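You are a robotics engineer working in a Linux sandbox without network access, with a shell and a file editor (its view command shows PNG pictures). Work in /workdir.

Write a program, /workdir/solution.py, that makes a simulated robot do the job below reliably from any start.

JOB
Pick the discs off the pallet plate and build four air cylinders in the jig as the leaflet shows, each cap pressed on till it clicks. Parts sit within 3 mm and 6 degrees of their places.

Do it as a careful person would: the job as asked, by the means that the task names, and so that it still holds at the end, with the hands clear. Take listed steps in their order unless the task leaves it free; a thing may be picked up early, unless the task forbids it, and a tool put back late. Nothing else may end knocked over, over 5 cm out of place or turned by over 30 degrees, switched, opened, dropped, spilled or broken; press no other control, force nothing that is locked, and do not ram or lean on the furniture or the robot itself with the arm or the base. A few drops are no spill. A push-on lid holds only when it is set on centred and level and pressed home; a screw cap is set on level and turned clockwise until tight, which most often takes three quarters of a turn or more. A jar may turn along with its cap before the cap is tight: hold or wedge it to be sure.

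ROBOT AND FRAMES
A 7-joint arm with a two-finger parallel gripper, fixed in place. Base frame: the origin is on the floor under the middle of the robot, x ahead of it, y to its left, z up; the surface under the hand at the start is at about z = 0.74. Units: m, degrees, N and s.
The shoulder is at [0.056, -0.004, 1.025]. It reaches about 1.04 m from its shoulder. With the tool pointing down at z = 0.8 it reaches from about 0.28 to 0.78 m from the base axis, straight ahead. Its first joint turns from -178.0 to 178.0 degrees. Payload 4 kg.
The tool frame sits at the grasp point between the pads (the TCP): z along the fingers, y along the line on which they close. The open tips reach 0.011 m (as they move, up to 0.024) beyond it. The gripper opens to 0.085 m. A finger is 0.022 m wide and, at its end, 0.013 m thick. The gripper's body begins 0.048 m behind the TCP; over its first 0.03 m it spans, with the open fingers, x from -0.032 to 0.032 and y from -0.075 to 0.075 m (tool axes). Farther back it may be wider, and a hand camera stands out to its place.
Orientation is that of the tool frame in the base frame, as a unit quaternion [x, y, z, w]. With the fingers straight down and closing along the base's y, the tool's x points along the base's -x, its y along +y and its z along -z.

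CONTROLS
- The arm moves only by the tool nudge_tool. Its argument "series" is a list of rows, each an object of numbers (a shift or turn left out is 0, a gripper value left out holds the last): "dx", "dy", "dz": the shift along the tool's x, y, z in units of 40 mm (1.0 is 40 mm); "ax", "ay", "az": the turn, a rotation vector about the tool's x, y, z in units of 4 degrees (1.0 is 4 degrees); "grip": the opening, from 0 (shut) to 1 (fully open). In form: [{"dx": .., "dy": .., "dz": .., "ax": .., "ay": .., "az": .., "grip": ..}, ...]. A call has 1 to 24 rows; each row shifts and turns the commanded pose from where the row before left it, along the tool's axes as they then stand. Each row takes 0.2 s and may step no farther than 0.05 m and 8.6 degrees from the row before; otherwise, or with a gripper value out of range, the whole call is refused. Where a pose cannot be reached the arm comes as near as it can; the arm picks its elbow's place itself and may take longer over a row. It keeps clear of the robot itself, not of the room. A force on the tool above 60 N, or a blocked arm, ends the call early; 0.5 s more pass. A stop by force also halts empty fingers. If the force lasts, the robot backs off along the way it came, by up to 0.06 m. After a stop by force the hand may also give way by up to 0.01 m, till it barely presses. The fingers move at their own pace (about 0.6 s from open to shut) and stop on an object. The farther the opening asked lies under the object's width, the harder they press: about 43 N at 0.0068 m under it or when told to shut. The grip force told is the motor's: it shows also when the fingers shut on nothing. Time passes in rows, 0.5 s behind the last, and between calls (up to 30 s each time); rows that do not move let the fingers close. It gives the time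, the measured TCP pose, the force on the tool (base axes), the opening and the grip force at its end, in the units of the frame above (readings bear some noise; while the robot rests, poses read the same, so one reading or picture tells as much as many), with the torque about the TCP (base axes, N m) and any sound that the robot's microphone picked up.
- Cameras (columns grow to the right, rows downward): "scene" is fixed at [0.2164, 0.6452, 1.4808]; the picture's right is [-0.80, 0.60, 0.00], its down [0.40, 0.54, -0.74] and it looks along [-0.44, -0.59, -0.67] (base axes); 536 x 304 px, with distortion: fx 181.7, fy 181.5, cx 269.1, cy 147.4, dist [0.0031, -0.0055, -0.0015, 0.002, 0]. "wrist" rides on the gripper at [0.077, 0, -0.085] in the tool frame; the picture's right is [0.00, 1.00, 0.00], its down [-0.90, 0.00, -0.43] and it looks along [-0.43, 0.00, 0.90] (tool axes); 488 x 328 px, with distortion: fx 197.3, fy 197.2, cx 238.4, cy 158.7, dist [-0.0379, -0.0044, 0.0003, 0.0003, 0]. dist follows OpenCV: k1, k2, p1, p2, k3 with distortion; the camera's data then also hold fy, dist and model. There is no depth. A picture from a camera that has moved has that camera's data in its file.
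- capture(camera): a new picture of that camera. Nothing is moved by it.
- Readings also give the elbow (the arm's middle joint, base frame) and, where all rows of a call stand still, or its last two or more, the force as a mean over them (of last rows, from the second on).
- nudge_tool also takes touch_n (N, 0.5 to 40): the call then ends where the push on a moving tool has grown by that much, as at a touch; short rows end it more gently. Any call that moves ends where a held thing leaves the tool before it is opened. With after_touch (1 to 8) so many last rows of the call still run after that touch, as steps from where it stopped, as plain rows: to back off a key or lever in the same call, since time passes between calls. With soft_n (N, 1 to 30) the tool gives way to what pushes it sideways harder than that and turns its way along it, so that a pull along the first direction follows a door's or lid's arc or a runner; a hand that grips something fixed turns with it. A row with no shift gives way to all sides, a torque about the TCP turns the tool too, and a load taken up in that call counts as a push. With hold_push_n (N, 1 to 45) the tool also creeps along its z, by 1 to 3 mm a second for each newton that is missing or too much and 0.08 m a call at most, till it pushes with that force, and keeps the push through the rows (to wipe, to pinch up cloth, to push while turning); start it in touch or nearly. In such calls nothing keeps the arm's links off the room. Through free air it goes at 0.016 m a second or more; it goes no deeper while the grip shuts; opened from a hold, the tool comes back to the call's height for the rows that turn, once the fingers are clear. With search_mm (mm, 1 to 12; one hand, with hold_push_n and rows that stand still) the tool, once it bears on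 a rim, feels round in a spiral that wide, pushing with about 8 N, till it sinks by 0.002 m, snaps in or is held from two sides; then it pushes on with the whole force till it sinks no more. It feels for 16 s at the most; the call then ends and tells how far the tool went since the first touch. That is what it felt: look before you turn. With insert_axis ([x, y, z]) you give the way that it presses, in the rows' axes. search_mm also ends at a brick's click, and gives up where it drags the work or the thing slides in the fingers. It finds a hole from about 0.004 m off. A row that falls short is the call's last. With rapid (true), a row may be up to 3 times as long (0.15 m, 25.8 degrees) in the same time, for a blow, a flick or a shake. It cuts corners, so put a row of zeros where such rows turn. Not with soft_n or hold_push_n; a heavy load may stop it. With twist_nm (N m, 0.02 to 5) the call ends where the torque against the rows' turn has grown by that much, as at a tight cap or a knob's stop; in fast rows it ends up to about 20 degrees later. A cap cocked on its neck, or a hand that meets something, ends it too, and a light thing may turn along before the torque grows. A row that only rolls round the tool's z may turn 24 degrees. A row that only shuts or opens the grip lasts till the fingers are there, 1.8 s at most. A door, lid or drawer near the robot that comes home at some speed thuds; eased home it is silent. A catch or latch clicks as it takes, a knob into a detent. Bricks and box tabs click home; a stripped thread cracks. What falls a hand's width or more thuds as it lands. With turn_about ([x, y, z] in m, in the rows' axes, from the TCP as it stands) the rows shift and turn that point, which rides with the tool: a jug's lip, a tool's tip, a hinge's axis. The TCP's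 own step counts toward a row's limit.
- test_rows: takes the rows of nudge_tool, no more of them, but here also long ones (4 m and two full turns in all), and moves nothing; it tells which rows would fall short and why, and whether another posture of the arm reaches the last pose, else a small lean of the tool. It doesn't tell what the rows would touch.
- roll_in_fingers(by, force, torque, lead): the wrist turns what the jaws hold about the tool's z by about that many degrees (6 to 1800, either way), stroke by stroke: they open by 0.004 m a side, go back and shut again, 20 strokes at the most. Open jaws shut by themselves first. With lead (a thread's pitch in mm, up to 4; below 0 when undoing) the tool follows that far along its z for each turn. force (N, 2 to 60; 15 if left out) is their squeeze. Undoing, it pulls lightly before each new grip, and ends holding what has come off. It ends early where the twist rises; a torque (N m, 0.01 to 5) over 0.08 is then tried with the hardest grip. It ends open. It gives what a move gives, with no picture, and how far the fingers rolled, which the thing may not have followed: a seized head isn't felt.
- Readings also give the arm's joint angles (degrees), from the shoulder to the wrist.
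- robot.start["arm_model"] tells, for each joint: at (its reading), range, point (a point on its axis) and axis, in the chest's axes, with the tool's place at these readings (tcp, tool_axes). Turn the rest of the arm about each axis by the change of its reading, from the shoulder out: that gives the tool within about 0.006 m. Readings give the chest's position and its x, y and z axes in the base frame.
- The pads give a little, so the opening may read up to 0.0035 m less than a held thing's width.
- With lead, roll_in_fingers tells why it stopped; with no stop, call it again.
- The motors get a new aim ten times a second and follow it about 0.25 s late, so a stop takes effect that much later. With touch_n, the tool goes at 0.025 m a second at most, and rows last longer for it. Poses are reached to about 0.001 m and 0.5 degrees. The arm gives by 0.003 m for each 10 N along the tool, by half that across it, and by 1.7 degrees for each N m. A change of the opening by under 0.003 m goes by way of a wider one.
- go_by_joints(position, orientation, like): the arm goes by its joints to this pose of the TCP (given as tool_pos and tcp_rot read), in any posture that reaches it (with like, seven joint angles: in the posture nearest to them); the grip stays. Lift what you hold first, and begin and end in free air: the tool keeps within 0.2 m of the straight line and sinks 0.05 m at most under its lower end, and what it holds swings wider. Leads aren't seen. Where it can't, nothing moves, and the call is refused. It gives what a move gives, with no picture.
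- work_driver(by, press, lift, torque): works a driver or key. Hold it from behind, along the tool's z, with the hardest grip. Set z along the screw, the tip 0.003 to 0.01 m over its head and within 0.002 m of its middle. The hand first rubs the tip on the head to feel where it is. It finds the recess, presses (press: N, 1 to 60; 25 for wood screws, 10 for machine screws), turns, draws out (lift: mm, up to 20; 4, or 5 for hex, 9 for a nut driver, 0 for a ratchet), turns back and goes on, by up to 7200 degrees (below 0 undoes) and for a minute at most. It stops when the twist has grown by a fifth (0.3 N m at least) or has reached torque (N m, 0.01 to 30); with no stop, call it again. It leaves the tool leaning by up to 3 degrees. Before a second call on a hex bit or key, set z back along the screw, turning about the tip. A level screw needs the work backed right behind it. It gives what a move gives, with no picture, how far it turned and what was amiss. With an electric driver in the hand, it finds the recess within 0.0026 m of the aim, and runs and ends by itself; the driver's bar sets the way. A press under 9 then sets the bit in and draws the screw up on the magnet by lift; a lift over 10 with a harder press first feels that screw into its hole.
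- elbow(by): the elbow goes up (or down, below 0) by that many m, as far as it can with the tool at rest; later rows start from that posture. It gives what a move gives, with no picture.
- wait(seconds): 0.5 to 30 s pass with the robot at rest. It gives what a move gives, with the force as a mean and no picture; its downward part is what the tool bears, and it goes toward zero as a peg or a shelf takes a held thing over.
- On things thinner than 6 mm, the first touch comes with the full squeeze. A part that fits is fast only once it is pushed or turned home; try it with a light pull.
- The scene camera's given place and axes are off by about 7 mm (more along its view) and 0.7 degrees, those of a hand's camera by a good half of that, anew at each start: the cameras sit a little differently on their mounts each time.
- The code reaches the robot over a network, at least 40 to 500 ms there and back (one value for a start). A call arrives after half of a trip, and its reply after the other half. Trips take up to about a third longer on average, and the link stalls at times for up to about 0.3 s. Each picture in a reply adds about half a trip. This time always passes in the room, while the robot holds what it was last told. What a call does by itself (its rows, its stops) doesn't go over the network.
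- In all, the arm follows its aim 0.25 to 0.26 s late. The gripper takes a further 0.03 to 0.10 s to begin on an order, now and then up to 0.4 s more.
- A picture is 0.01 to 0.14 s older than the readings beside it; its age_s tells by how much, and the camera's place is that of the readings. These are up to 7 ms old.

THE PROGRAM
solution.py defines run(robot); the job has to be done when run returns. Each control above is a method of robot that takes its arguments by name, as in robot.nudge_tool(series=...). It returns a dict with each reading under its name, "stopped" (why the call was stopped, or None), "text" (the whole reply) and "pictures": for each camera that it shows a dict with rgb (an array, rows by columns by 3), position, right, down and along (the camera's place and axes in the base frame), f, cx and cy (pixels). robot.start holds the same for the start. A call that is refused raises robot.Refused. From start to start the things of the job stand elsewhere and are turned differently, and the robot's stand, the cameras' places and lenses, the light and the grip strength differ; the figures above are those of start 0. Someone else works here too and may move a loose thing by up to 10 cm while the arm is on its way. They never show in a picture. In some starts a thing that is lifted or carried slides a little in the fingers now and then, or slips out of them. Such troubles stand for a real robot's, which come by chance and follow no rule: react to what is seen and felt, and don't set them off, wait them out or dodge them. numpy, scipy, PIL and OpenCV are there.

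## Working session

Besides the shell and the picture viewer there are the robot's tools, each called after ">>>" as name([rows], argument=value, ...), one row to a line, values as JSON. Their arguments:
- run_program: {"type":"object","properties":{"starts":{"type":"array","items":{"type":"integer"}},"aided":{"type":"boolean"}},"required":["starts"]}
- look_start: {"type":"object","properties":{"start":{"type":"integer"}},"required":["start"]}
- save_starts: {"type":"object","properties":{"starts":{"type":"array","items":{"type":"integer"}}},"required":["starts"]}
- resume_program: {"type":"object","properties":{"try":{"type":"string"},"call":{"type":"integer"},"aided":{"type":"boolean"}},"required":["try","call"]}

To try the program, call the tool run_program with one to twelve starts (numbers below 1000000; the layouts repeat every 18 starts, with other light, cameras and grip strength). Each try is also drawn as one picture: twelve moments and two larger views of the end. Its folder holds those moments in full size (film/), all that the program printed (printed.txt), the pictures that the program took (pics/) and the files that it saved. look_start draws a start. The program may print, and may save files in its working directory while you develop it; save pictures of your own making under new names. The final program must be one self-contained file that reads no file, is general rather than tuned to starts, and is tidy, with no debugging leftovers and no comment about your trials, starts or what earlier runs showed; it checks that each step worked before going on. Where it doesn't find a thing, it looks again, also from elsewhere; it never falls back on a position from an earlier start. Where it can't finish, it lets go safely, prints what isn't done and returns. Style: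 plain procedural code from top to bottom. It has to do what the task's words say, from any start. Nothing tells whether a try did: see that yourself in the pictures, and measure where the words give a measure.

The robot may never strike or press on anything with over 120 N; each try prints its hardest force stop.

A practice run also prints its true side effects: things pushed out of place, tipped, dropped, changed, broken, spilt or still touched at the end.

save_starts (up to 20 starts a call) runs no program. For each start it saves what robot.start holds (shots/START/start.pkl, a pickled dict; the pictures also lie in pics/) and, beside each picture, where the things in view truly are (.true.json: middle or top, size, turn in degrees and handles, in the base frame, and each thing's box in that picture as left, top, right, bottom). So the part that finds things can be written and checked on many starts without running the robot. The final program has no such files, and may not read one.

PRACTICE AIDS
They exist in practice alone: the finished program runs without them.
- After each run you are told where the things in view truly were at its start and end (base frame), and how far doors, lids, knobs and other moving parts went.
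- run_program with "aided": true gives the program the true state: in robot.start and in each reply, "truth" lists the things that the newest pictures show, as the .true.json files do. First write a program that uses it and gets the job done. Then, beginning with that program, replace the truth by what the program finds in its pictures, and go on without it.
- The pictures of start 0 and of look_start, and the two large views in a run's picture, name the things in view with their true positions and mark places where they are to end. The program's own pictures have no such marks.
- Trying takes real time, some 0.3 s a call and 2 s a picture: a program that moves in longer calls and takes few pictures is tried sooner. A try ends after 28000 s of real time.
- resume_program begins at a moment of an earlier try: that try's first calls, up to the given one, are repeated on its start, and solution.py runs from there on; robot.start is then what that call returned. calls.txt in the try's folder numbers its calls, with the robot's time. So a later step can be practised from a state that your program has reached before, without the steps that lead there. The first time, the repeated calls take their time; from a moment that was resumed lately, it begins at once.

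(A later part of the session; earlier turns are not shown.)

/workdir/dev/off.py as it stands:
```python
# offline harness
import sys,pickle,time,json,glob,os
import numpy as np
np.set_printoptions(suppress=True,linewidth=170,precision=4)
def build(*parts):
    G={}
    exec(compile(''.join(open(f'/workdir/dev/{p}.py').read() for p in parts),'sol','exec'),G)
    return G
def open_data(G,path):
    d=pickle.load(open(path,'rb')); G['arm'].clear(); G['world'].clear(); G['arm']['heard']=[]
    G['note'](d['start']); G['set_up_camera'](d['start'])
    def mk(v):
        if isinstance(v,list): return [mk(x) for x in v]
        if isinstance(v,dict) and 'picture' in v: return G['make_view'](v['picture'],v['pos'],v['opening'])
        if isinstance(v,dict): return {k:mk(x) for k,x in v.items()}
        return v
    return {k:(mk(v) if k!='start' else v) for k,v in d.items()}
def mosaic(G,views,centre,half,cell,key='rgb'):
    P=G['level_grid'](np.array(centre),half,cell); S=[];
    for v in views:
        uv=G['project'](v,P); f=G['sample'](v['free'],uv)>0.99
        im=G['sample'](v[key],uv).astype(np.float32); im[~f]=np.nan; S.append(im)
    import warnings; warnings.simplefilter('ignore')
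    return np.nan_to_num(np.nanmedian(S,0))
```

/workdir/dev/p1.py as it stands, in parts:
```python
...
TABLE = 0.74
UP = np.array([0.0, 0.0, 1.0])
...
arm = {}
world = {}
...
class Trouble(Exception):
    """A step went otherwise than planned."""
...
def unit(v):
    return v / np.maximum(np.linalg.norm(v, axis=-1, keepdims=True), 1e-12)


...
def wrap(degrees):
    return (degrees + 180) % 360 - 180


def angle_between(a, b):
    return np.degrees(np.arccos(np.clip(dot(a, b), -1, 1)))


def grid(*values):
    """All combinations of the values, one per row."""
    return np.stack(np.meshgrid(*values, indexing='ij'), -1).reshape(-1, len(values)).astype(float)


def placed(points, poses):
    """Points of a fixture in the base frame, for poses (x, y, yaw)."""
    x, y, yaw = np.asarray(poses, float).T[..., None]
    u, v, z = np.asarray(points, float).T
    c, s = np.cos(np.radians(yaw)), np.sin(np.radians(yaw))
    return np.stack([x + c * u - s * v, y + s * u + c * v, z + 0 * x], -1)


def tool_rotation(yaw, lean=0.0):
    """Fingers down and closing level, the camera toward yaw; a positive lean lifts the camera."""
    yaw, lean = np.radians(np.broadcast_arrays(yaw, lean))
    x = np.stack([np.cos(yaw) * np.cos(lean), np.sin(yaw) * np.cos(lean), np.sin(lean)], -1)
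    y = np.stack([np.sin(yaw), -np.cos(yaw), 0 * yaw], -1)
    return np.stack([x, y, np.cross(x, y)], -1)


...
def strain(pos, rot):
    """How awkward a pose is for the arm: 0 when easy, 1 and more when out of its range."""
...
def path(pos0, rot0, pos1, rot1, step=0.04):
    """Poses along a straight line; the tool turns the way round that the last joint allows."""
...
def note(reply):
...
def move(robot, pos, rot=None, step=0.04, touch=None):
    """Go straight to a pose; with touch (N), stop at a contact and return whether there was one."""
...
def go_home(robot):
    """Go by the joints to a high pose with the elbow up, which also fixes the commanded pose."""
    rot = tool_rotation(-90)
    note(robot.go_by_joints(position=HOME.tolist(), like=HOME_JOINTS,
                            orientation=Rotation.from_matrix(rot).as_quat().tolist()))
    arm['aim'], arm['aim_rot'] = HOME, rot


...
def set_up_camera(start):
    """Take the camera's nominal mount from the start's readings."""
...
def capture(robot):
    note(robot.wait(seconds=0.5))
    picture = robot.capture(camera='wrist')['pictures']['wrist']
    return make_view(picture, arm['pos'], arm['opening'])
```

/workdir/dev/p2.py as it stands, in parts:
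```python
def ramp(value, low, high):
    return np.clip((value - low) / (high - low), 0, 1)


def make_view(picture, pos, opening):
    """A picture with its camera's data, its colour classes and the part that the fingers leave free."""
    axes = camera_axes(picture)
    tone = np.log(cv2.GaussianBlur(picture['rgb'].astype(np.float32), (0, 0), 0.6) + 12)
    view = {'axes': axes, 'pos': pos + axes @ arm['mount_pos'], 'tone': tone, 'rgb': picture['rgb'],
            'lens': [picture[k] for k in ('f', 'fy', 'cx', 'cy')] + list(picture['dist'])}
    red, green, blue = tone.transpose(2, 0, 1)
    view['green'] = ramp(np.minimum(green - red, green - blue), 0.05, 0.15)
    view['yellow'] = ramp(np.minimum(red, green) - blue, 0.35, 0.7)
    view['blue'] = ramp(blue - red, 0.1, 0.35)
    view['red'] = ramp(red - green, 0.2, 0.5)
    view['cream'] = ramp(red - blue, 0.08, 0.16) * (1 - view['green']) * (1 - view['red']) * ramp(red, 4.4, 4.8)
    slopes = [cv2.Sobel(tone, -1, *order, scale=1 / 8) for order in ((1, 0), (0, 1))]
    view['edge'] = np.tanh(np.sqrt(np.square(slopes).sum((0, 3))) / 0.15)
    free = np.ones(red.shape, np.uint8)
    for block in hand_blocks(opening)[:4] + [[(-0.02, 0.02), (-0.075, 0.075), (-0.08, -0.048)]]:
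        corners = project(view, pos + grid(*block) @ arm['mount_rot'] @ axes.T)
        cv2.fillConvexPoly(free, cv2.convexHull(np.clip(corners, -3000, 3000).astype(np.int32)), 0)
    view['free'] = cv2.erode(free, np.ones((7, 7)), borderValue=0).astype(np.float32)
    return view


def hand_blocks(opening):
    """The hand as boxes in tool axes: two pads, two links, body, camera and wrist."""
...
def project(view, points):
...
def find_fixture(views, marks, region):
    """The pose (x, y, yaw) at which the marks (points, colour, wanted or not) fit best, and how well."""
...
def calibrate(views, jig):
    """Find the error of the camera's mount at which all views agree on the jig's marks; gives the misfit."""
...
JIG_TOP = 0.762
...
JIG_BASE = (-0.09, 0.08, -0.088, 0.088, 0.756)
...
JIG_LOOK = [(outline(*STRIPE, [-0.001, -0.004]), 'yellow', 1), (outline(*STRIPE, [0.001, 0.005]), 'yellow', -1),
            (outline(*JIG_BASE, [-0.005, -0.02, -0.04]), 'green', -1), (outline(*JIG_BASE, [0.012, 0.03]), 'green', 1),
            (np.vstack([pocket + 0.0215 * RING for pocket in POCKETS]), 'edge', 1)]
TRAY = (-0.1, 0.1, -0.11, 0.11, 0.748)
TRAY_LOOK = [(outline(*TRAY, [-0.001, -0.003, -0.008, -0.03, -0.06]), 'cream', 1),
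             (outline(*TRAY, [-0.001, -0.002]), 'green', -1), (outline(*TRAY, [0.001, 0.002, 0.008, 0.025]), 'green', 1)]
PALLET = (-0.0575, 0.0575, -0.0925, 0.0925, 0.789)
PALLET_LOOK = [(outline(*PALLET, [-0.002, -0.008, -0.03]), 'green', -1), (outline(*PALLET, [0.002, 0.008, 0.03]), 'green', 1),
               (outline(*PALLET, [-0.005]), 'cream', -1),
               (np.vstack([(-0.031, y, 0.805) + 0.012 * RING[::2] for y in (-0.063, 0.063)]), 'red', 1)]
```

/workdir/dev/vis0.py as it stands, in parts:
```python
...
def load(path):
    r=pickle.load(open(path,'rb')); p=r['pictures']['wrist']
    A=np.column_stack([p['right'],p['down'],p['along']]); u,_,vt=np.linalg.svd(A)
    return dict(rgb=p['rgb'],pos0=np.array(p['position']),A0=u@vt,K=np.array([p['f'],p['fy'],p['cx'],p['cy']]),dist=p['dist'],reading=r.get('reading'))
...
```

View /workdir/v/x.png

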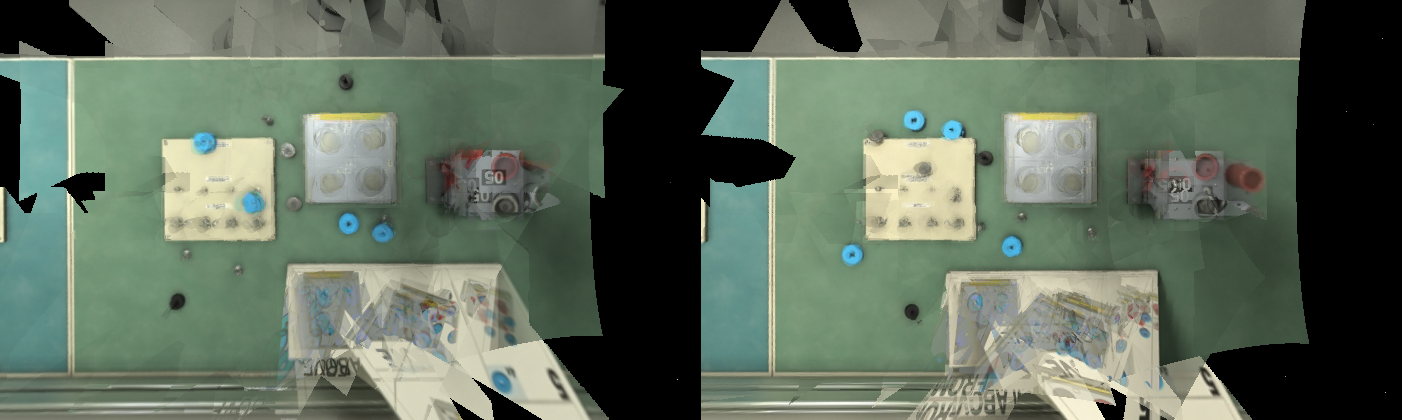

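```bash
cd /workdir
cat > dev/p3.py <<'EOF'

BENCH = (-0.2, 0.42, -0.55, 0.55, TABLE)
PEGS = np.vstack([np.c_[grid([x], [-0.079, -0.0263, 0.0263, 0.079], [0.748]), [size] * 4]
                  for x, size in ((0.0, (0.004, 0.011)), (0.065, (0.009, 0.014)), (0.065, (0.004, 0.022)))])
LEAFLET_SLOPE, LEAFLET_HALF, LEAFLET_DEPTH, LEAFLET_TOP = 1.88, 0.21, 0.2, 1.005


def sloped(points):
    return points + points[:, :1] * LEAFLET_SLOPE * UP


LEAFLET_EDGE = np.linspace(-0.19, 0.19, 9)
LEAFLET_LOOK = [(sloped(np.vstack([grid([0.001, 0.003], LEAFLET_EDGE, [TABLE]),
                                   grid([0.003, 0.01, 0.02, 0.04, 0.06], [-0.207, 0.207], [TABLE])])), 'green', -1),
                (grid([-0.003, -0.012], LEAFLET_EDGE, [TABLE]), 'green', 1),
                (grid([-0.003, 0.005], [-0.235, -0.22, -0.214, 0.214, 0.22, 0.235], [TABLE]), 'green', 1),
                (sloped(grid([0.002, 0.03, 0.06, 0.09], [-0.205, -0.07, 0.07, 0.205], [TABLE])), 'pale', 1)]

MAP_CORNER, MAP_SHAPE, MAP_CELL = np.array([0.0, -0.9]), (1300, 1700), 0.001


def slab(x0, x1, y0, y1, z, step=0.002):
    return grid(np.linspace(x0, x1, int((x1 - x0) / step) + 2), np.linspace(y0, y1, int((y1 - y0) / step) + 2), [z])


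def drum(radius, low, high):
    """Points on the surface of an upright cylinder."""
    turn = np.radians(np.arange(0, 360, 5))
    r, z = np.vstack([grid(np.linspace(0, radius, 12), [low, high]), grid([radius], np.linspace(low, high, 14))]).T
    return np.stack(np.broadcast_arrays(np.outer(r, np.cos(turn)), np.outer(r, np.sin(turn)), z[:, None]), -1).reshape(-1, 3)


def cells(points):
    index = np.rint((points[..., :2] - MAP_CORNER) / MAP_CELL).astype(int)
    return np.clip(index[..., 0], 0, MAP_SHAPE[0] - 1), np.clip(index[..., 1], 0, MAP_SHAPE[1] - 1)


def widened(heights, margin):
    size = 2 * round(margin / MAP_CELL) + 1
    return cv2.dilate(heights, cv2.getStructuringElement(cv2.MORPH_ELLIPSE if size < 16 else cv2.MORPH_RECT, (size, size)))


def painted(heights, points):
    heights = heights.copy()
    np.maximum.at(heights, cells(points), points[:, 2].astype(np.float32))
    return heights


def map_fixtures():
    """The height map of the bench with the fixtures found so far."""
    solids = {'jig': [slab(*JIG_BASE), slab(-0.076, 0.076, -0.076, 0.076, JIG_TOP)],
              'tray': [slab(*TRAY)] + [drum(radius, 0, tall) + (x, y, z) for x, y, z, radius, tall in PEGS],
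              'pallet': [slab(*PALLET), slab(-0.05, 0.05, -0.125, 0.125, 0.75)],
              'leaflet': [np.minimum(sloped(slab(0, LEAFLET_DEPTH, -LEAFLET_HALF, LEAFLET_HALF, TABLE + 0.01)), LEAFLET_TOP + 0.005)]}
    back = BENCH[1] if 'leaflet' in world else 0.16
    solids['jig'] += [slab(back, back + 0.1, -0.7, 0.7, LEAFLET_TOP), slab(BENCH[0], BENCH[1], -0.85, BENCH[2] - 0.05, 0.8)]
    if 'pallet' not in world:
        solids['jig'].append(slab(-0.06, 0.14, 0.13, 0.38, 0.815))
    points = np.vstack([placed(np.vstack(solid), world[name]) for name, solid in solids.items() if name in world])
    heights = painted(np.full(MAP_SHAPE, TABLE, np.float32), points)
    world['ground'] = cv2.morphologyEx(heights, cv2.MORPH_CLOSE, np.ones((3, 3)))


def hand_points(opening):
    """Points on the pads and points on the rest of the hand, in tool axes."""
    groups = []
    for block, step in zip(hand_blocks(opening), [(0.006, 0.007, 0.014)] * 2 + [(0.014, 0.014, 0.03)] * 4 + [(0.05,) * 3]):
        groups.append(grid(*[np.linspace(a, b, int(np.ceil(abs(b - a) / s)) + 1) for (a, b), s in zip(block, step)]))
    return np.vstack(groups[:2]), np.vstack(groups[2:])


def headroom(heights, points, pos, rot):
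    """For each pose, how far the tool's points could sink before they meet the map."""
    spots = pos[:, None] + points @ rot.transpose(0, 2, 1)
    return (spots[..., 2] - heights[cells(spots)]).min(1)


def obstacles(without=None):
    points = [surface(part) for part in world['parts'] if part is not without]
    return painted(world['ground'], np.vstack(points)) if points else world['ground']


def travel(robot, pos, rot, load=None):
    """Go to a pose by the lowest way that keeps the hand and its load clear."""
    heights = widened(obstacles(load), 0.012)
    points = np.vstack(hand_points(arm['opening']))
    if load:
        points = np.vstack([points, surface({**load, 'pose': load['in_hand']})[::17]])
    start, start_rot = arm['aim'], arm['aim_rot']
    spots, rots = path(start, start_rot, pos, rot, 0.01)
    if headroom(heights, points, spots, rots).min() > 0.015:
        move(robot, pos, rot)
        return
    routes = []
    inward = min(start[0], pos[0], world['jig'][0] + 0.04)
    for via in ((start + pos) / 2, np.r_[inward, start[1:]], np.r_[inward, pos[1:]]):
        for via_rot in (rots[len(rots) // 2], rot, start_rot):
            legs = [path(start, start_rot, via, via_rot, 0.01), path(via, via_rot, pos, rot, 0.01)]
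            way, turns = (np.concatenate(pieces) for pieces in zip(*legs))
            level = (way[:, 2] - headroom(heights, points, way, turns)).max() + 0.012
            way[:, 2] = np.maximum(way[:, 2], level)
            cost = level + 0.0005 * len(way) + 2 * max(strain(way, turns).max() - 0.9, 0)
            routes.append((cost, level, via, via_rot))
    _, level, via, via_rot = min(routes, key=lambda route: route[0])
    for spot, turn in ((start, start_rot), (via, via_rot), (pos, rot)):
        spot = np.r_[spot[:2], max(spot[2], level)]
        if np.abs(spot - arm['aim']).max() > 1e-4 or np.abs(turn - arm['aim_rot']).max() > 1e-3:
            move(robot, spot, turn)
    if level > pos[2]:
        move(robot, pos, rot)


def look(robot, target, distance, earlier=(), yaw=None):
    """Take a picture of a point from a free pose, at an angle to the earlier views."""
    options = grid(np.arange(-180, 180, 15), [-15, 0, 15, 30, 45, 60], [0, 0.3], [1, 1.25, 1.6])
    yaws, leans, offsets, stretch = options.T
    rot = tool_rotation(yaws, leans)
    sight = unit(np.stack([0 * offsets, -offsets, 1 + 0 * offsets], -1))
    toward = np.einsum('nij,nj->ni', rot @ arm['mount_rot'], sight)
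    eyes = target - toward * (distance * stretch)[:, None]
    pos = eyes - rot @ (arm['mount_rot'] @ arm['mount_pos'])
    heights = obstacles()
    rays = target - toward[:, None] * np.linspace(0.035, distance, 40)[:, None]
    now = np.degrees(np.arctan2(arm['aim_rot'][1, 0], arm['aim_rot'][0, 0]))
    cost = (2 * strain(pos, rot) + 10 * (strain(pos, rot) > 0.8) + 2 * (stretch - 1) + np.abs(leans) / 90 + offsets / 2
            + np.abs(angle_between(-toward, UP) - 28) / 40
            + (np.abs(yaws - now) / 400 if yaw is None else np.abs(wrap(yaws - yaw)) / 45)
            + 5 * (rays[..., 2] < heights[cells(rays)]).any(1)
            + 100 * (headroom(widened(heights, 0.015), np.vstack(hand_points(arm['opening'])), pos, rot) < 0.016))
    for view in earlier:
        cost += 2 * ramp(angle_between(toward, unit(target - view['pos'])), 48, 0)
    best = cost.argmin()
    if cost[best] >= 10:
        raise Trouble('no place to look from')
    travel(robot, pos[best], rot[best])
    return capture(robot)


SHAPES = {'disc': [(0.02, 0, 0.025)], 'short disc': [(0.02, 0, 0.022)],
          'piston': [(0.0145, 0, 0.006), (0.005, 0.006, 0.031)], 'spring': [(0.0075, 0, 0.011)],
          'cap': [(0.0145, 0, 0.004), (0.02, 0.004, 0.008)]}


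def frame(axis):
    """A rotation that turns z into the axis."""
    side = unit(np.cross(axis, [1, 0, 0] if abs(axis[0]) < 0.8 else [0, 1, 0]))
    return np.column_stack([side, np.cross(axis, side), axis])


def surface(part):
    drums = SHAPES[part['shape']]
    points = np.vstack([drum(*piece) for piece in drums]) - drums[-1][2] / 2 * UP
    return part['pose'][:3] + points @ frame(part['pose'][3:]).T
EOF
sed -i "s/    view\['cream'\] = /    view['pale'] = ramp(red, 4.6, 5.0) * (1 - view['green'])\n    view['cream'] = /" dev/p2.py
cat > dev/t3.py <<'EOF'
exec(open('/workdir/dev/off.py').read())
G=build('p1','p2','p3'); globals().update(G)
for s in (8,12):
    d=open_data(G,f'runs/012_start{s}/data.pkl')
    J,v=find_fixture([d['home']],JIG_LOOK,([0.3,-0.35,-30],[0.85,0.35,30]))
    calibrate(d['cal'][1:]+d['cal'][:1],J)
    J,v=find_fixture(d['cal'],JIG_LOOK,(J-[.02,.02,3],J+[.02,.02,3])); print(J,v)
    for k in range(3):
        t=time.time(); p,v=find_fixture(d['survey'][:5]+d['cal'],LEAFLET_LOOK,(J+[.1,-.3,-20],J+[.35,.3,20])); print(p-J*[1,1,0],v,time.time()-t)
    world['jig']=J; world['leaflet']=p; t=time.time(); map_fixtures(); print(time.time()-t, [len(x) for x in hand_points(0.085)])
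EOF
python3 dev/t3.py
```

```text
[ 0.6489 -0.0303  0.1542] 0.7127416
[ 0.2053  0.0831 -0.3401] 0.7542379 1.1802442073822021
[ 0.2053  0.0831 -0.3501] 0.7541949 1.168405532836914
[ 0.2053  0.0832 -0.3352] 0.7541317 1.1424317359924316
0.06654071807861328 [120, 441]
[ 0.599   0.0196 -0.2756] 0.73701704
[0.2196 0.0006 0.3289] 0.7984427 1.0916366577148438
[0.2196 0.0006 0.3135] 0.79845333 0.8677289485931396
[0.2197 0.0006 0.3351] 0.7983849 1.1712145805358887
0.0468287467956543 [120, 441]
```

```bash
cd /workdir && cat > dev/collect2.py <<'EOF'

import pickle
_mv = make_view
def make_view(picture, pos, opening):
    v = _mv(picture, pos, opening); v['raw'] = dict(picture=picture, pos=pos, opening=opening); return v
def raw(v):
    return [raw(x) for x in v] if isinstance(v, list) else v['raw']
TRUTH = []
def capture(robot):
    note(robot.wait(seconds=0.5))
    r = robot.capture(camera='wrist')
    T = r['truth']; T = T['things'] if isinstance(T, dict) else T
    for t in T:
        if not any(u['name'] == t['name'] and np.linalg.norm(np.subtract(u['centre'], t['centre'])) < 0.004 for u in TRUTH): TRUTH.append(t)
    return make_view(r['pictures']['wrist'], arm['pos'], arm['opening'])
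def run(robot):
    arm['heard'] = []; world['parts'] = []
    note(robot.start); set_up_camera(robot.start)
    out = dict(start={k: v for k, v in robot.start.items() if k != 'truth'})
    try:
        go_home(robot)
        home = capture(robot); out['home'] = raw(home)
        J, v = find_fixture([home], JIG_LOOK, ([0.3, -0.35, -30], [0.85, 0.35, 30]))
        world['jig'] = J; map_fixtures()
        at = lambda x, y: placed([(x, y, 0.755)], world['jig'])[0]
        cal = [look(robot, at(0, 0), d, yaw=y) for y, d in ((-90, 0.19), (-115, 0.27), (-35, 0.19), (35, 0.19), (115, 0.19), (90, 0.27))]
        out['cal'] = raw(cal)
        m = calibrate(cal, J)
        J, v = find_fixture(cal, JIG_LOOK, (J - [.02, .02, 3], J + [.02, .02, 3])); world['jig'] = J
        S = [look(robot, at(x, y), 0.25, yaw=90) for x, y in ((0.03, 0.28), (-0.03, 0.13), (-0.05, -0.14), (-0.03, -0.29), (-0.03, -0.44))]
        R = (J - [.3, .6, 30], J + [.4, .6, 30]); sc = []
        for name, L, region in (('tray', TRAY_LOOK, R), ('pallet', PALLET_LOOK, R), ('leaflet', LEAFLET_LOOK, (J + [.1, -.3, -20], J + [.35, .3, 20]))):
            world[name], v = find_fixture(S + cal[1::2], L, region); sc.append(round(float(v), 2))
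        print(round(m, 3), J.round(4), sc, [(world[n] - J * [1, 1, 0]).round(3).tolist() for n in ('tray', 'pallet', 'leaflet')])
        map_fixtures()
        S += [look(robot, at(x, y), 0.24, yaw=yaw) for x, y, yaw in ((0.27, -0.45, 30), (0.27, -0.3, -30), (0.05, -0.4, -90), (0.05, -0.26, -90), (0.1, -0.12, -90), (0.1, 0.1, -90))]
        out['survey'] = raw(S); out['world'] = {k: v for k, v in world.items() if k != 'ground'}
        names = {'cylinder disc': 'disc', 'rod piston': 'piston', 'cylinder cap': 'cap', 'return spring': 'spring'}
        todo = [t for t in TRUTH if t['name'] in names]
        world['parts'] = [dict(shape=names[t['name']], pose=np.r_[t['centre'], UP]) for t in todo]
        out['close'] = []
        while todo:
            t = min(todo, key=lambda t: np.linalg.norm(t['centre'] - arm['pos'])); todo.remove(t)
            V = []
            for k in range(2 if t['name'] == 'cylinder disc' else 3):
                V.append(look(robot, np.array(t['centre']), 0.16, V))
            out['close'].append(dict(truth=t, views=raw(V)))
    except Trouble as e:
        print('TROUBLE', e, arm['pos'])
    out['truth'] = TRUTH
    print(len(out.get('close', [])), 'parts')
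    pickle.dump(out, open('data.pkl', 'wb'))
EOF
cat dev/p1.py dev/p2.py dev/p3.py dev/collect2.py > solution.py
```

```text
(no output)
```

>>> run_program(starts=[30,31], aided=true)

```text
start 30: the program ran to its end; ended at 295 s after 200 calls; force stops 0; side effects: none; picture: runs/013_start30/film.png
truly, at the start (base frame, m): cylinder disc middle [0.609, 0.333, 0.798], turned -90.0 degrees; rod piston middle [0.898, -0.261, 0.755], turned 93.0 degrees; return spring middle [0.74, 0.099, 0.745], turned 64.0 degrees; cylinder disc middle [0.671, 0.207, 0.797], turned -90.0 degrees; rod piston middle [0.545, -0.323, 0.76], turned -17.0 degrees; cylinder disc middle [0.671, 0.333, 0.798], turned -90.0 degrees; rod piston middle [0.613, -0.225, 0.763], turned 145.0 degrees; return spring middle [0.67, -0.166, 0.753], turned -14.0 degrees; cylinder disc middle [0.609, 0.207, 0.798], turned -90.0 degrees; rod piston middle [0.594, -0.111, 0.755], turned -142.0 degrees; cylinder cap middle [0.766, -0.058, 0.744], turned -117.0 degrees; cylinder cap middle [0.54, -0.173, 0.746], turned -56.0 degrees; cylinder cap middle [0.784, -0.376, 0.744], turned -146.0 degrees; cylinder cap middle [0.52, -0.251, 0.744], turned -131.0 degrees; pallet plate middle [0.64, 0.27, 0.767], turned 0.0 degrees
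truly, at the end (base frame, m): cylinder disc middle [0.609, 0.333, 0.798], turned -90.0 degrees; rod piston middle [0.898, -0.261, 0.755], turned 93.0 degrees; cylinder disc middle [0.671, 0.207, 0.797], turned -90.0 degrees; rod piston middle [0.545, -0.323, 0.76], turned -17.0 degrees; cylinder disc middle [0.671, 0.333, 0.798], turned -90.0 degrees; rod piston middle [0.613, -0.225, 0.763], turned 145.0 degrees; cylinder disc middle [0.609, 0.207, 0.798], turned -90.0 degrees; rod piston middle [0.594, -0.111, 0.755], turned -142.0 degrees; cylinder cap middle [0.54, -0.173, 0.746], turned -56.0 degrees; cylinder cap middle [0.784, -0.376, 0.744], turned -146.0 degrees; cylinder cap middle [0.52, -0.251, 0.744], turned -131.0 degrees; leaflet middle [0.911, 0.022, 0.873], turned -90.0 degrees
0.06 [ 0.5988  0.0195 -0.0478] [0.4, 0.74, 0.75] [[0.056, -0.258, -0.123], [0.042, 0.252, 0.038], [0.22, 0.001, 0.362]]
16 parts

start 31: the program ran to its end; ended at 286 s after 199 calls; force stops 0; side effects: none; picture: runs/013_start31/film.png
truly, at the start (base frame, m): cylinder disc middle [0.609, 0.383, 0.798], turned -90.0 degrees; rod piston middle [0.733, 0.058, 0.755], turned -91.0 degrees; cylinder disc middle [0.671, 0.257, 0.797], turned -90.0 degrees; rod piston middle [0.46, -0.264, 0.755], turned 39.0 degrees; cylinder disc middle [0.671, 0.383, 0.798], turned -90.0 degrees; rod piston middle [0.641, -0.14, 0.763], turned 180.0 degrees; cylinder disc middle [0.609, 0.257, 0.798], turned -90.0 degrees; rod piston middle [0.701, -0.053, 0.755], turned 147.0 degrees; return spring middle [0.708, -0.361, 0.745], turned 32.0 degrees; cylinder cap middle [0.764, 0.159, 0.744], turned -129.0 degrees; cylinder cap middle [0.512, -0.021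, 0.754], turned 147.0 degrees; cylinder cap middle [0.8, -0.257, 0.744], turned 95.0 degrees; cylinder cap middle [0.636, -0.221, 0.753], turned -64.0 degrees
truly, at the end (base frame, m): cylinder disc middle [0.609, 0.383, 0.798], turned -90.0 degrees; rod piston middle [0.733, 0.058, 0.755], turned -91.0 degrees; return spring middle [0.764, -0.112, 0.749], turned 28.0 degrees; cylinder disc middle [0.671, 0.257, 0.797], turned -90.0 degrees; rod piston middle [0.46, -0.264, 0.755], turned 39.0 degrees; cylinder disc middle [0.671, 0.383, 0.798], turned -90.0 degrees; rod piston middle [0.641, -0.14, 0.763], turned 180.0 degrees; return spring middle [0.854, -0.203, 0.745], turned -86.0 degrees; cylinder disc middle [0.609, 0.257, 0.798], turned -90.0 degrees; rod piston middle [0.701, -0.053, 0.755], turned 147.0 degrees; return spring middle [0.708, -0.361, 0.745], turned 32.0 degrees; cylinder cap middle [0.764, 0.159, 0.744], turned -129.0 degrees; cylinder cap middle [0.512, -0.021, 0.754], turned 147.0 degrees; cylinder cap middle [0.8, -0.257, 0.744], turned 95.0 degrees; cylinder cap middle [0.636, -0.221, 0.753], turned -64.0 degrees; leaflet middle [0.914, 0.07, 0.873], turned -90.0 degrees
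0.062 [ 0.5992  0.0694 -0.4184] [0.43, 0.71, 0.67] [[0.056, -0.259, 0.084], [0.041, 0.252, 0.177], [0.222, -0.0, -0.368]]
16 parts
```

```bash
cd /workdir && cat > dev/t5.py <<'EOF'
exec(open('/workdir/dev/off.py').read())
G=build('p1','p2','p3'); globals().update(G)
def crops(d,half=0.032,n=96):
    rows=[]
    for c in d['close']:
        r=[]
        for v in c['views']:
            P=np.array(c['truth']['centre']); uv=project(v,P); s=half/np.linalg.norm(P-eye(v)[0])*197*2/n
            M=np.array([[s,0,uv[0]-s*n/2],[0,s,uv[1]-s*n/2]])
            r.append(cv2.warpAffine(v['rgb'],M,(n,n),flags=cv2.WARP_INVERSE_MAP|cv2.INTER_CUBIC))
        while len(r)<3: r.append(r[0]*0)
        rows.append(np.vstack(r))
    return np.hstack(rows)
out=[]
for p in sys.argv[1:]:
    d=open_data(G,p+'/data.pkl'); calibrate(d['cal'],d['world']['jig'])
    out.append(crops(d))
cv2.imwrite('v/x.png',np.vstack(out)[...,::-1])
EOF
python3 dev/t5.py runs/013_start30 runs/013_start31
```

```text
(no output)
```

View /workdir/v/x.png

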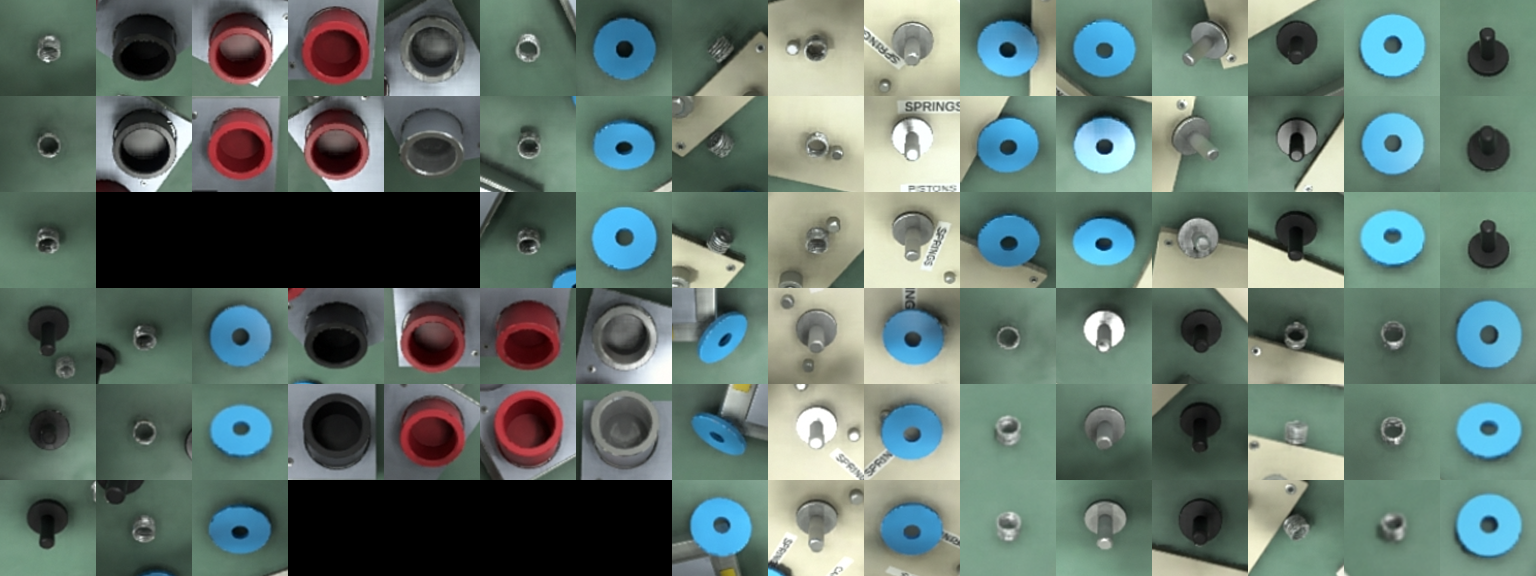

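>>> run_program(starts=[32,35,38,40,42,43,44,47], aided=true)

```text
start 32: the program ran to its end; ended at 192 s after 129 calls; force stops 0; side effects: none; picture: runs/014_start32/film.png
truly, at the start (base frame, m): cylinder disc middle [0.609, 0.333, 0.798], turned -90.0 degrees; rod piston middle [0.8, -0.176, 0.755], turned 92.0 degrees; cylinder disc middle [0.671, 0.207, 0.797], turned -90.0 degrees; rod piston middle [0.747, -0.081, 0.755], turned -47.0 degrees; cylinder disc middle [0.671, 0.333, 0.798], turned -90.0 degrees; rod piston middle [0.649, -0.387, 0.755], turned -162.0 degrees; cylinder disc middle [0.609, 0.207, 0.798], turned -90.0 degrees; rod piston middle [0.864, -0.198, 0.755], turned 107.0 degrees; cylinder cap middle [0.575, -0.102, 0.744], turned 36.0 degrees; cylinder cap middle [0.75, -0.362, 0.748], turned -80.0 degrees; cylinder cap middle [0.658, -0.24, 0.752], turned 90.0 degrees; cylinder cap middle [0.64, -0.015, 0.761], turned -122.0 degrees
truly, at the end (base frame, m): cylinder disc middle [0.609, 0.333, 0.798], turned -90.0 degrees; rod piston middle [0.8, -0.176, 0.755], turned 92.0 degrees; cylinder disc middle [0.671, 0.207, 0.797], turned -90.0 degrees; rod piston middle [0.747, -0.081, 0.755], turned -47.0 degrees; return spring middle [0.71, 0.058, 0.745], turned 160.0 degrees; cylinder disc middle [0.671, 0.333, 0.798], turned -90.0 degrees; return spring middle [0.636, -0.183, 0.753], turned -127.0 degrees; cylinder disc middle [0.609, 0.207, 0.798], turned -90.0 degrees; rod piston middle [0.864, -0.198, 0.755], turned 107.0 degrees; return spring middle [0.67, -0.084, 0.745], turned 25.0 degrees; cylinder cap middle [0.575, -0.102, 0.744], turned 36.0 degrees; cylinder cap middle [0.658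, -0.24, 0.752], turned 90.0 degrees; cylinder cap middle [0.64, -0.015, 0.761], turned -122.0 degrees; leaflet middle [0.899, 0.095, 0.873], turned -92.0 degrees
0.106 [ 0.5989  0.0196 -0.5444] [0.05, 0.65, 0.51] [[0.171, 0.575, 2.735], [0.042, 0.252, -0.029], [0.207, 0.076, -2.377]]
TROUBLE the arm fell short of its aim [ 0.5698 -0.2003  0.795 ]
8 parts

start 35: the program ran to its end; ended at 291 s after 200 calls; force stops 0; side effects: none; picture: runs/014_start35/film.png
truly, at the start (base frame, m): cylinder disc middle [0.609, 0.233, 0.798], turned -90.0 degrees; rod piston middle [0.462, -0.293, 0.755], turned 92.0 degrees; cylinder disc middle [0.671, 0.107, 0.797], turned -90.0 degrees; rod piston middle [0.63, -0.465, 0.755], turned 15.0 degrees; return spring middle [0.548, -0.472, 0.745], turned -107.0 degrees; cylinder disc middle [0.671, 0.233, 0.798], turned -90.0 degrees; rod piston middle [0.467, -0.143, 0.755], turned -76.0 degrees; cylinder disc middle [0.609, 0.107, 0.798], turned -90.0 degrees; rod piston middle [0.709, -0.216, 0.755], turned 128.0 degrees; return spring middle [0.769, -0.43, 0.747], turned 83.0 degrees; cylinder cap middle [0.54, -0.414, 0.746], turned -48.0 degrees; cylinder cap middle [0.748, 0.002, 0.744], turned 37.0 degrees; cylinder cap middle [0.63, -0.351, 0.752], turned -37.0 degrees; cylinder cap middle [0.604, -0.277, 0.752], turned 82.0 degrees; pallet plate middle [0.64, 0.17, 0.767], turned 0.0 degrees
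truly, at the end (base frame, m): rod piston middle [0.467, -0.381, 0.755], turned 95.0 degrees; return spring middle [0.662, -0.272, 0.753], turned -139.0 degrees; cylinder disc middle [0.671, 0.107, 0.797], turned -90.0 degrees; rod piston middle [0.63, -0.465, 0.755], turned 15.0 degrees; return spring middle [0.548, -0.472, 0.745], turned -107.0 degrees; cylinder disc middle [0.671, 0.233, 0.798], turned -90.0 degrees; rod piston middle [0.467, -0.143, 0.755], turned -76.0 degrees; return spring middle [0.762, -0.157, 0.745], turned -38.0 degrees; cylinder disc middle [0.609, 0.107, 0.798], turned -90.0 degrees; rod piston middle [0.709, -0.216, 0.755], turned 128.0 degrees; return spring middle [0.769, -0.43, 0.747], turned 83.0 degrees; cylinder cap middle [0.54, -0.414, 0.746], turned -48.0 degrees; cylinder cap middle [0.748, 0.002, 0.744], turned 37.0 degrees; cylinder cap middle [0.63, -0.351, 0.752], turned -37.0 degrees; cylinder cap middle [0.604, -0.277, 0.752], turned 82.0 degrees; pallet plate middle [0.64, 0.17, 0.767], turned 0.0 degrees
inf [ 0.5976 -0.0791 -0.1149] [0.01, 0.46, 0.18] [[0.174, 0.568, 9.591], [0.042, 0.239, -1.452], [0.217, 0.009, 3.631]]
16 parts

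start 38: the program ran to its end; ended at 293 s after 188 calls; force stops 0; side effects: none; picture: runs/014_start38/film.png
truly, at the start (base frame, m): cylinder disc middle [0.509, 0.383, 0.798], turned -90.0 degrees; rod piston middle [0.722, -0.25, 0.755], turned -56.0 degrees; return spring middle [0.567, -0.128, 0.753], turned 89.0 degrees; cylinder disc middle [0.571, 0.257, 0.797], turned -90.0 degrees; rod piston middle [0.545, -0.184, 0.763], turned -151.0 degrees; return spring middle [0.565, -0.308, 0.747], turned 178.0 degrees; cylinder disc middle [0.571, 0.383, 0.798], turned -90.0 degrees; rod piston middle [0.508, -0.329, 0.755], turned -94.0 degrees; cylinder disc middle [0.509, 0.257, 0.798], turned -90.0 degrees; rod piston middle [0.648, -0.065, 0.755], turned -18.0 degrees; return spring middle [0.456, -0.181, 0.753], turned 32.0 degrees; cylinder cap middle [0.569, -0.056, 0.744], turned -28.0 degrees; cylinder cap middle [0.618, 0.019, 0.744], turned -139.0 degrees; cylinder cap middle [0.627, -0.358, 0.744], turned 94.0 degrees; cylinder cap middle [0.42, -0.245, 0.744], turned -7.0 degrees; pallet plate middle [0.54, 0.32, 0.767], turned 0.0 degrees
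truly, at the end (base frame, m): cylinder disc middle [0.509, 0.383, 0.798], turned -90.0 degrees; rod piston middle [0.722, -0.25, 0.755], turned -56.0 degrees; cylinder disc middle [0.571, 0.257, 0.797], turned -90.0 degrees; rod piston middle [0.545, -0.184, 0.763], turned -151.0 degrees; cylinder disc middle [0.571, 0.383, 0.798], turned -90.0 degrees; rod piston middle [0.508, -0.329, 0.755], turned -94.0 degrees; return spring middle [0.595, 0.106, 0.745], turned 85.0 degrees; cylinder disc middle [0.509, 0.257, 0.798], turned -90.0 degrees; rod piston middle [0.648, -0.065, 0.755], turned -18.0 degrees; cylinder cap middle [0.569, -0.056, 0.744], turned -28.0 degrees; cylinder cap middle [0.618, 0.019, 0.744], turned -139.0 degrees; cylinder cap middle [0.627, -0.358, 0.744], turned 94.0 degrees; cylinder cap middle [0.42, -0.245, 0.744], turned -7.0 degrees; pallet plate middle [0.54, 0.32, 0.767], turned 0.0 degrees; leaflet middle [0.804, 0.03, 0.873], turned -90.0 degrees
0.071 [ 0.4992  0.0695 -0.2507] [0.33, 0.61, 0.5] [[0.055, -0.259, 0.066], [0.041, 0.253, -0.88], [0.212, -0.039, -0.926]]
16 parts

start 40: the program ran to its end; ended at 281 s after 198 calls; force stops 0; side effects: none; picture: runs/014_start40/film.png
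truly, at the start (base frame, m): cylinder disc middle [0.509, 0.333, 0.798], turned -90.0 degrees; rod piston middle [0.659, -0.003, 0.755], turned -129.0 degrees; return spring middle [0.459, -0.257, 0.753], turned -79.0 degrees; cylinder disc middle [0.571, 0.207, 0.797], turned -90.0 degrees; rod piston middle [0.646, -0.263, 0.763], turned -155.0 degrees; return spring middle [0.722, -0.211, 0.745], turned 102.0 degrees; cylinder disc middle [0.571, 0.333, 0.798], turned -90.0 degrees; rod piston middle [0.483, -0.362, 0.76], turned -7.0 degrees; return spring middle [0.585, -0.092, 0.745], turned -7.0 degrees; cylinder disc middle [0.509, 0.207, 0.798], turned -90.0 degrees; rod piston middle [0.338, -0.144, 0.755], turned 63.0 degrees; return spring middle [0.51, -0.153, 0.753], turned -41.0 degrees; cylinder cap middle [0.402, 0.022, 0.755], turned 144.0 degrees; cylinder cap middle [0.653, -0.069, 0.744], turned -126.0 degrees; cylinder cap middle [0.576, -0.236, 0.752], turned -19.0 degrees; cylinder cap middle [0.707, -0.265, 0.744], turned 178.0 degrees
truly, at the end (base frame, m): cylinder disc middle [0.509, 0.333, 0.798], turned -90.0 degrees; rod piston middle [0.659, -0.003, 0.755], turned -129.0 degrees; return spring middle [0.459, -0.257, 0.753], turned -79.0 degrees; cylinder disc middle [0.571, 0.207, 0.797], turned -90.0 degrees; rod piston middle [0.646, -0.263, 0.763], turned -155.0 degrees; return spring middle [0.722, -0.211, 0.745], turned 102.0 degrees; cylinder disc middle [0.571, 0.333, 0.798], turned -90.0 degrees; rod piston middle [0.483, -0.362, 0.76], turned -7.0 degrees; return spring middle [0.585, -0.092, 0.745], turned -7.0 degrees; cylinder disc middle [0.509, 0.207, 0.798], turned -90.0 degrees; rod piston middle [0.338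, -0.144, 0.755], turned 63.0 degrees; return spring middle [0.51, -0.153, 0.753], turned -41.0 degrees; cylinder cap middle [0.402, 0.022, 0.755], turned 144.0 degrees; cylinder cap middle [0.653, -0.069, 0.744], turned -126.0 degrees; cylinder cap middle [0.576, -0.236, 0.752], turned -19.0 degrees; cylinder cap middle [0.707, -0.265, 0.744], turned 178.0 degrees
0.101 [ 0.4991  0.0189 -0.8077] [0.66, 0.7, 0.72] [[0.056, -0.26, -0.038], [0.041, 0.251, -1.374], [0.215, 0.004, 1.599]]
16 parts

start 42: the program ran to its end; ended at 278 s after 194 calls; force stops 0; side effects: none; picture: runs/014_start42/film.png
truly, at the start (base frame, m): cylinder disc middle [0.559, 0.333, 0.798], turned -90.0 degrees; rod piston middle [0.631, -0.253, 0.763], turned -169.0 degrees; return spring middle [0.546, -0.29, 0.753], turned 127.0 degrees; cylinder disc middle [0.621, 0.207, 0.797], turned -90.0 degrees; rod piston middle [0.703, -0.075, 0.755], turned -83.0 degrees; return spring middle [0.451, -0.356, 0.745], turned 161.0 degrees; cylinder disc middle [0.621, 0.333, 0.798], turned -90.0 degrees; rod piston middle [0.457, -0.416, 0.755], turned 121.0 degrees; cylinder disc middle [0.559, 0.207, 0.798], turned -90.0 degrees; rod piston middle [0.511, -0.143, 0.763], turned 90.0 degrees; return spring middle [0.584, -0.383, 0.745], turned -47.0 degrees; cylinder cap middle [0.645, -0.016, 0.749], turned -171.0 degrees; cylinder cap middle [0.535, 0.116, 0.754], turned 74.0 degrees; cylinder cap middle [0.455, -0.208, 0.744], turned -66.0 degrees; cylinder cap middle [0.671, -0.384, 0.744], turned 104.0 degrees; pallet plate middle [0.59, 0.27, 0.767], turned 0.0 degrees
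truly, at the end (base frame, m): cylinder disc middle [0.559, 0.333, 0.798], turned -90.0 degrees; rod piston middle [0.631, -0.253, 0.763], turned -169.0 degrees; return spring middle [0.546, -0.29, 0.753], turned 127.0 degrees; cylinder disc middle [0.621, 0.207, 0.797], turned -90.0 degrees; rod piston middle [0.75, -0.154, 0.755], turned -79.0 degrees; cylinder disc middle [0.621, 0.333, 0.798], turned -90.0 degrees; rod piston middle [0.457, -0.416, 0.755], turned 121.0 degrees; cylinder disc middle [0.559, 0.207, 0.798], turned -90.0 degrees; rod piston middle [0.511, -0.143, 0.763], turned 90.0 degrees; return spring middle [0.584, -0.383, 0.745], turned -47.0 degrees; cylinder cap middle [0.645, -0.016, 0.749], turned -171.0 degrees; cylinder cap middle [0.535, 0.116, 0.754], turned 74.0 degrees; cylinder cap middle [0.455, -0.208, 0.744], turned -66.0 degrees; cylinder cap middle [0.671, -0.384, 0.744], turned 104.0 degrees; leaflet middle [0.842, 0.105, 0.873], turned -88.0 degrees; pallet plate middle [0.59, 0.27, 0.767], turned 0.0 degrees
0.045 [ 0.549   0.0196 -0.4222] [0.46, 0.66, 0.72] [[0.055, -0.26, 0.059], [0.041, 0.251, -1.28], [0.2, 0.08, 1.952]]
16 parts

start 43: the program ran to its end; ended at 343 s after 227 calls; force stops 0; side effects: none; picture: runs/014_start43/film.png
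truly, at the start (base frame, m): cylinder disc middle [0.459, 0.233, 0.798], turned -90.0 degrees; rod piston middle [0.52, -0.291, 0.763], turned -153.0 degrees; return spring middle [0.543, -0.106, 0.745], turned 60.0 degrees; cylinder disc middle [0.521, 0.107, 0.797], turned -90.0 degrees; rod piston middle [0.585, -0.13, 0.755], turned 175.0 degrees; return spring middle [0.499, -0.386, 0.753], turned -146.0 degrees; cylinder disc middle [0.521, 0.233, 0.798], turned -90.0 degrees; rod piston middle [0.312, -0.364, 0.755], turned 86.0 degrees; return spring middle [0.631, -0.477, 0.745], turned -81.0 degrees; cylinder disc middle [0.459, 0.107, 0.798], turned -90.0 degrees; rod piston middle [0.587, -0.191, 0.755], turned -172.0 degrees; return spring middle [0.541, -0.533, 0.745], turned 103.0 degrees; cylinder cap middle [0.423, -0.506, 0.744], turned -161.0 degrees; cylinder cap middle [0.351, -0.062, 0.754], turned 83.0 degrees; cylinder cap middle [0.662, -0.383, 0.744], turned -77.0 degrees; cylinder cap middle [0.396, -0.368, 0.749], turned 178.0 degrees
truly, at the end (base frame, m): cylinder disc middle [0.459, 0.233, 0.798], turned -90.0 degrees; return spring middle [0.543, -0.106, 0.745], turned 60.0 degrees; cylinder disc middle [0.521, 0.107, 0.797], turned -90.0 degrees; rod piston middle [0.585, -0.13, 0.755], turned 175.0 degrees; cylinder disc middle [0.521, 0.233, 0.798], turned -90.0 degrees; rod piston middle [0.312, -0.364, 0.755], turned 86.0 degrees; cylinder disc middle [0.459, 0.107, 0.798], turned -90.0 degrees; rod piston middle [0.587, -0.191, 0.755], turned -172.0 degrees; cylinder cap middle [0.423, -0.506, 0.744], turned -161.0 degrees; cylinder cap middle [0.351, -0.062, 0.754], turned 83.0 degrees; cylinder cap middle [0.662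, -0.383, 0.744], turned -77.0 degrees; cylinder cap middle [0.396, -0.368, 0.749], turned 178.0 degrees; pallet plate middle [0.49, 0.17, 0.767], turned 0.0 degrees; leaflet middle [0.754, -0.066, 0.873], turned -89.0 degrees
inf [0.4958 0.1749 0.3568] [0.09, 0.69, 0.55] [[0.011, -0.51, 0.412], [-0.006, -0.004, -0.466], [0.162, -0.244, 1.056]]
16 parts

start 44: the program ran to its end; ended at 381 s after 196 calls; force stops 0; side effects: none; picture: runs/014_start44/film.png
truly, at the start (base frame, m): cylinder disc middle [0.659, 0.283, 0.798], turned -90.0 degrees; rod piston middle [0.927, -0.375, 0.755], turned -129.0 degrees; return spring middle [0.765, 0.038, 0.745], turned 154.0 degrees; cylinder disc middle [0.721, 0.157, 0.797], turned -90.0 degrees; rod piston middle [0.629, -0.154, 0.755], turned 92.0 degrees; return spring middle [0.834, -0.358, 0.745], turned -10.0 degrees; cylinder disc middle [0.721, 0.283, 0.798], turned -90.0 degrees; rod piston middle [0.734, -0.143, 0.755], turned 7.0 degrees; return spring middle [0.569, -0.192, 0.745], turned -74.0 degrees; cylinder disc middle [0.659, 0.157, 0.798], turned -90.0 degrees; rod piston middle [0.494, -0.039, 0.755], turned -152.0 degrees; cylinder cap middle [0.772, -0.035, 0.744], turned 84.0 degrees; cylinder cap middle [0.729, -0.22, 0.752], turned 172.0 degrees; cylinder cap middle [0.787, 0.032, 0.747], turned 69.0 degrees; cylinder cap middle [0.612, -0.314, 0.752], turned 166.0 degrees; pallet plate middle [0.69, 0.22, 0.767], turned 0.0 degrees
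truly, at the end (base frame, m): cylinder disc middle [0.659, 0.283, 0.798], turned -90.0 degrees; rod piston middle [0.927, -0.375, 0.755], turned -129.0 degrees; cylinder disc middle [0.721, 0.157, 0.797], turned -90.0 degrees; rod piston middle [0.629, -0.154, 0.755], turned 92.0 degrees; cylinder disc middle [0.721, 0.283, 0.798], turned -90.0 degrees; rod piston middle [0.734, -0.143, 0.755], turned 7.0 degrees; return spring middle [0.569, -0.192, 0.745], turned -74.0 degrees; cylinder disc middle [0.659, 0.157, 0.798], turned -90.0 degrees; rod piston middle [0.494, -0.039, 0.755], turned -152.0 degrees; cylinder cap middle [0.772, -0.035, 0.744], turned 84.0 degrees; cylinder cap middle [0.737, -0.25, 0.752], turned 172.0 degrees; cylinder cap middle [0.787, 0.032, 0.747], turned 69.0 degrees; cylinder cap middle [0.612, -0.314, 0.752], turned 166.0 degrees; pallet plate middle [0.69, 0.22, 0.767], turned 0.0 degrees; leaflet middle [0.948, 0.053, 0.873], turned -90.0 degrees
0.049 [ 0.6488 -0.0306 -0.0507] [0.49, 0.76, 0.65] [[0.055, -0.259, 0.025], [0.041, 0.251, -0.208], [0.205, 0.085, -0.279]]
16 parts

start 47: the program ran to its end; ended at 352 s after 195 calls; force stops 0; side effects: none; picture: runs/014_start47/film.png
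truly, at the start (base frame, m): cylinder disc middle [0.559, 0.383, 0.798], turned -90.0 degrees; rod piston middle [0.406, -0.036, 0.755], turned 90.0 degrees; return spring middle [0.408, 0.07, 0.745], turned -43.0 degrees; cylinder disc middle [0.621, 0.257, 0.797], turned -90.0 degrees; rod piston middle [0.579, -0.233, 0.763], turned -123.0 degrees; return spring middle [0.547, -0.144, 0.753], turned 103.0 degrees; cylinder disc middle [0.621, 0.383, 0.798], turned -90.0 degrees; rod piston middle [0.706, 0.015, 0.755], turned 141.0 degrees; return spring middle [0.389, -0.131, 0.745], turned 90.0 degrees; cylinder disc middle [0.559, 0.257, 0.798], turned -90.0 degrees; rod piston middle [0.619, -0.137, 0.763], turned 149.0 degrees; cylinder cap middle [0.751, -0.189, 0.744], turned 100.0 degrees; cylinder cap middle [0.524, -0.028, 0.753], turned 132.0 degrees; cylinder cap middle [0.695, 0.117, 0.744], turned -113.0 degrees; cylinder cap middle [0.597, -0.35, 0.744], turned 102.0 degrees
truly, at the end (base frame, m): cylinder disc middle [0.559, 0.383, 0.798], turned -90.0 degrees; rod piston middle [0.406, -0.036, 0.755], turned 90.0 degrees; return spring middle [0.408, 0.07, 0.745], turned -43.0 degrees; cylinder disc middle [0.621, 0.257, 0.797], turned -90.0 degrees; rod piston middle [0.579, -0.233, 0.763], turned -123.0 degrees; return spring middle [0.547, -0.144, 0.753], turned 103.0 degrees; cylinder disc middle [0.621, 0.383, 0.798], turned -90.0 degrees; rod piston middle [0.706, 0.015, 0.755], turned 141.0 degrees; return spring middle [0.389, -0.131, 0.745], turned 90.0 degrees; cylinder disc middle [0.559, 0.257, 0.798], turned -90.0 degrees; rod piston middle [0.649, -0.133, 0.763], turned 149.0 degrees; cylinder cap middle [0.751, -0.189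, 0.744], turned 100.0 degrees; cylinder cap middle [0.524, -0.028, 0.753], turned 132.0 degrees; cylinder cap middle [0.695, 0.117, 0.744], turned -113.0 degrees; cylinder cap middle [0.597, -0.35, 0.744], turned 102.0 degrees; pallet plate middle [0.59, 0.32, 0.767], turned 0.0 degrees
0.052 [ 0.5489  0.0697 -0.3383] [0.71, 0.75, 0.79] [[0.056, -0.26, 0.148], [0.041, 0.249, -0.362], [0.212, 0.007, -0.055]]
16 parts
```

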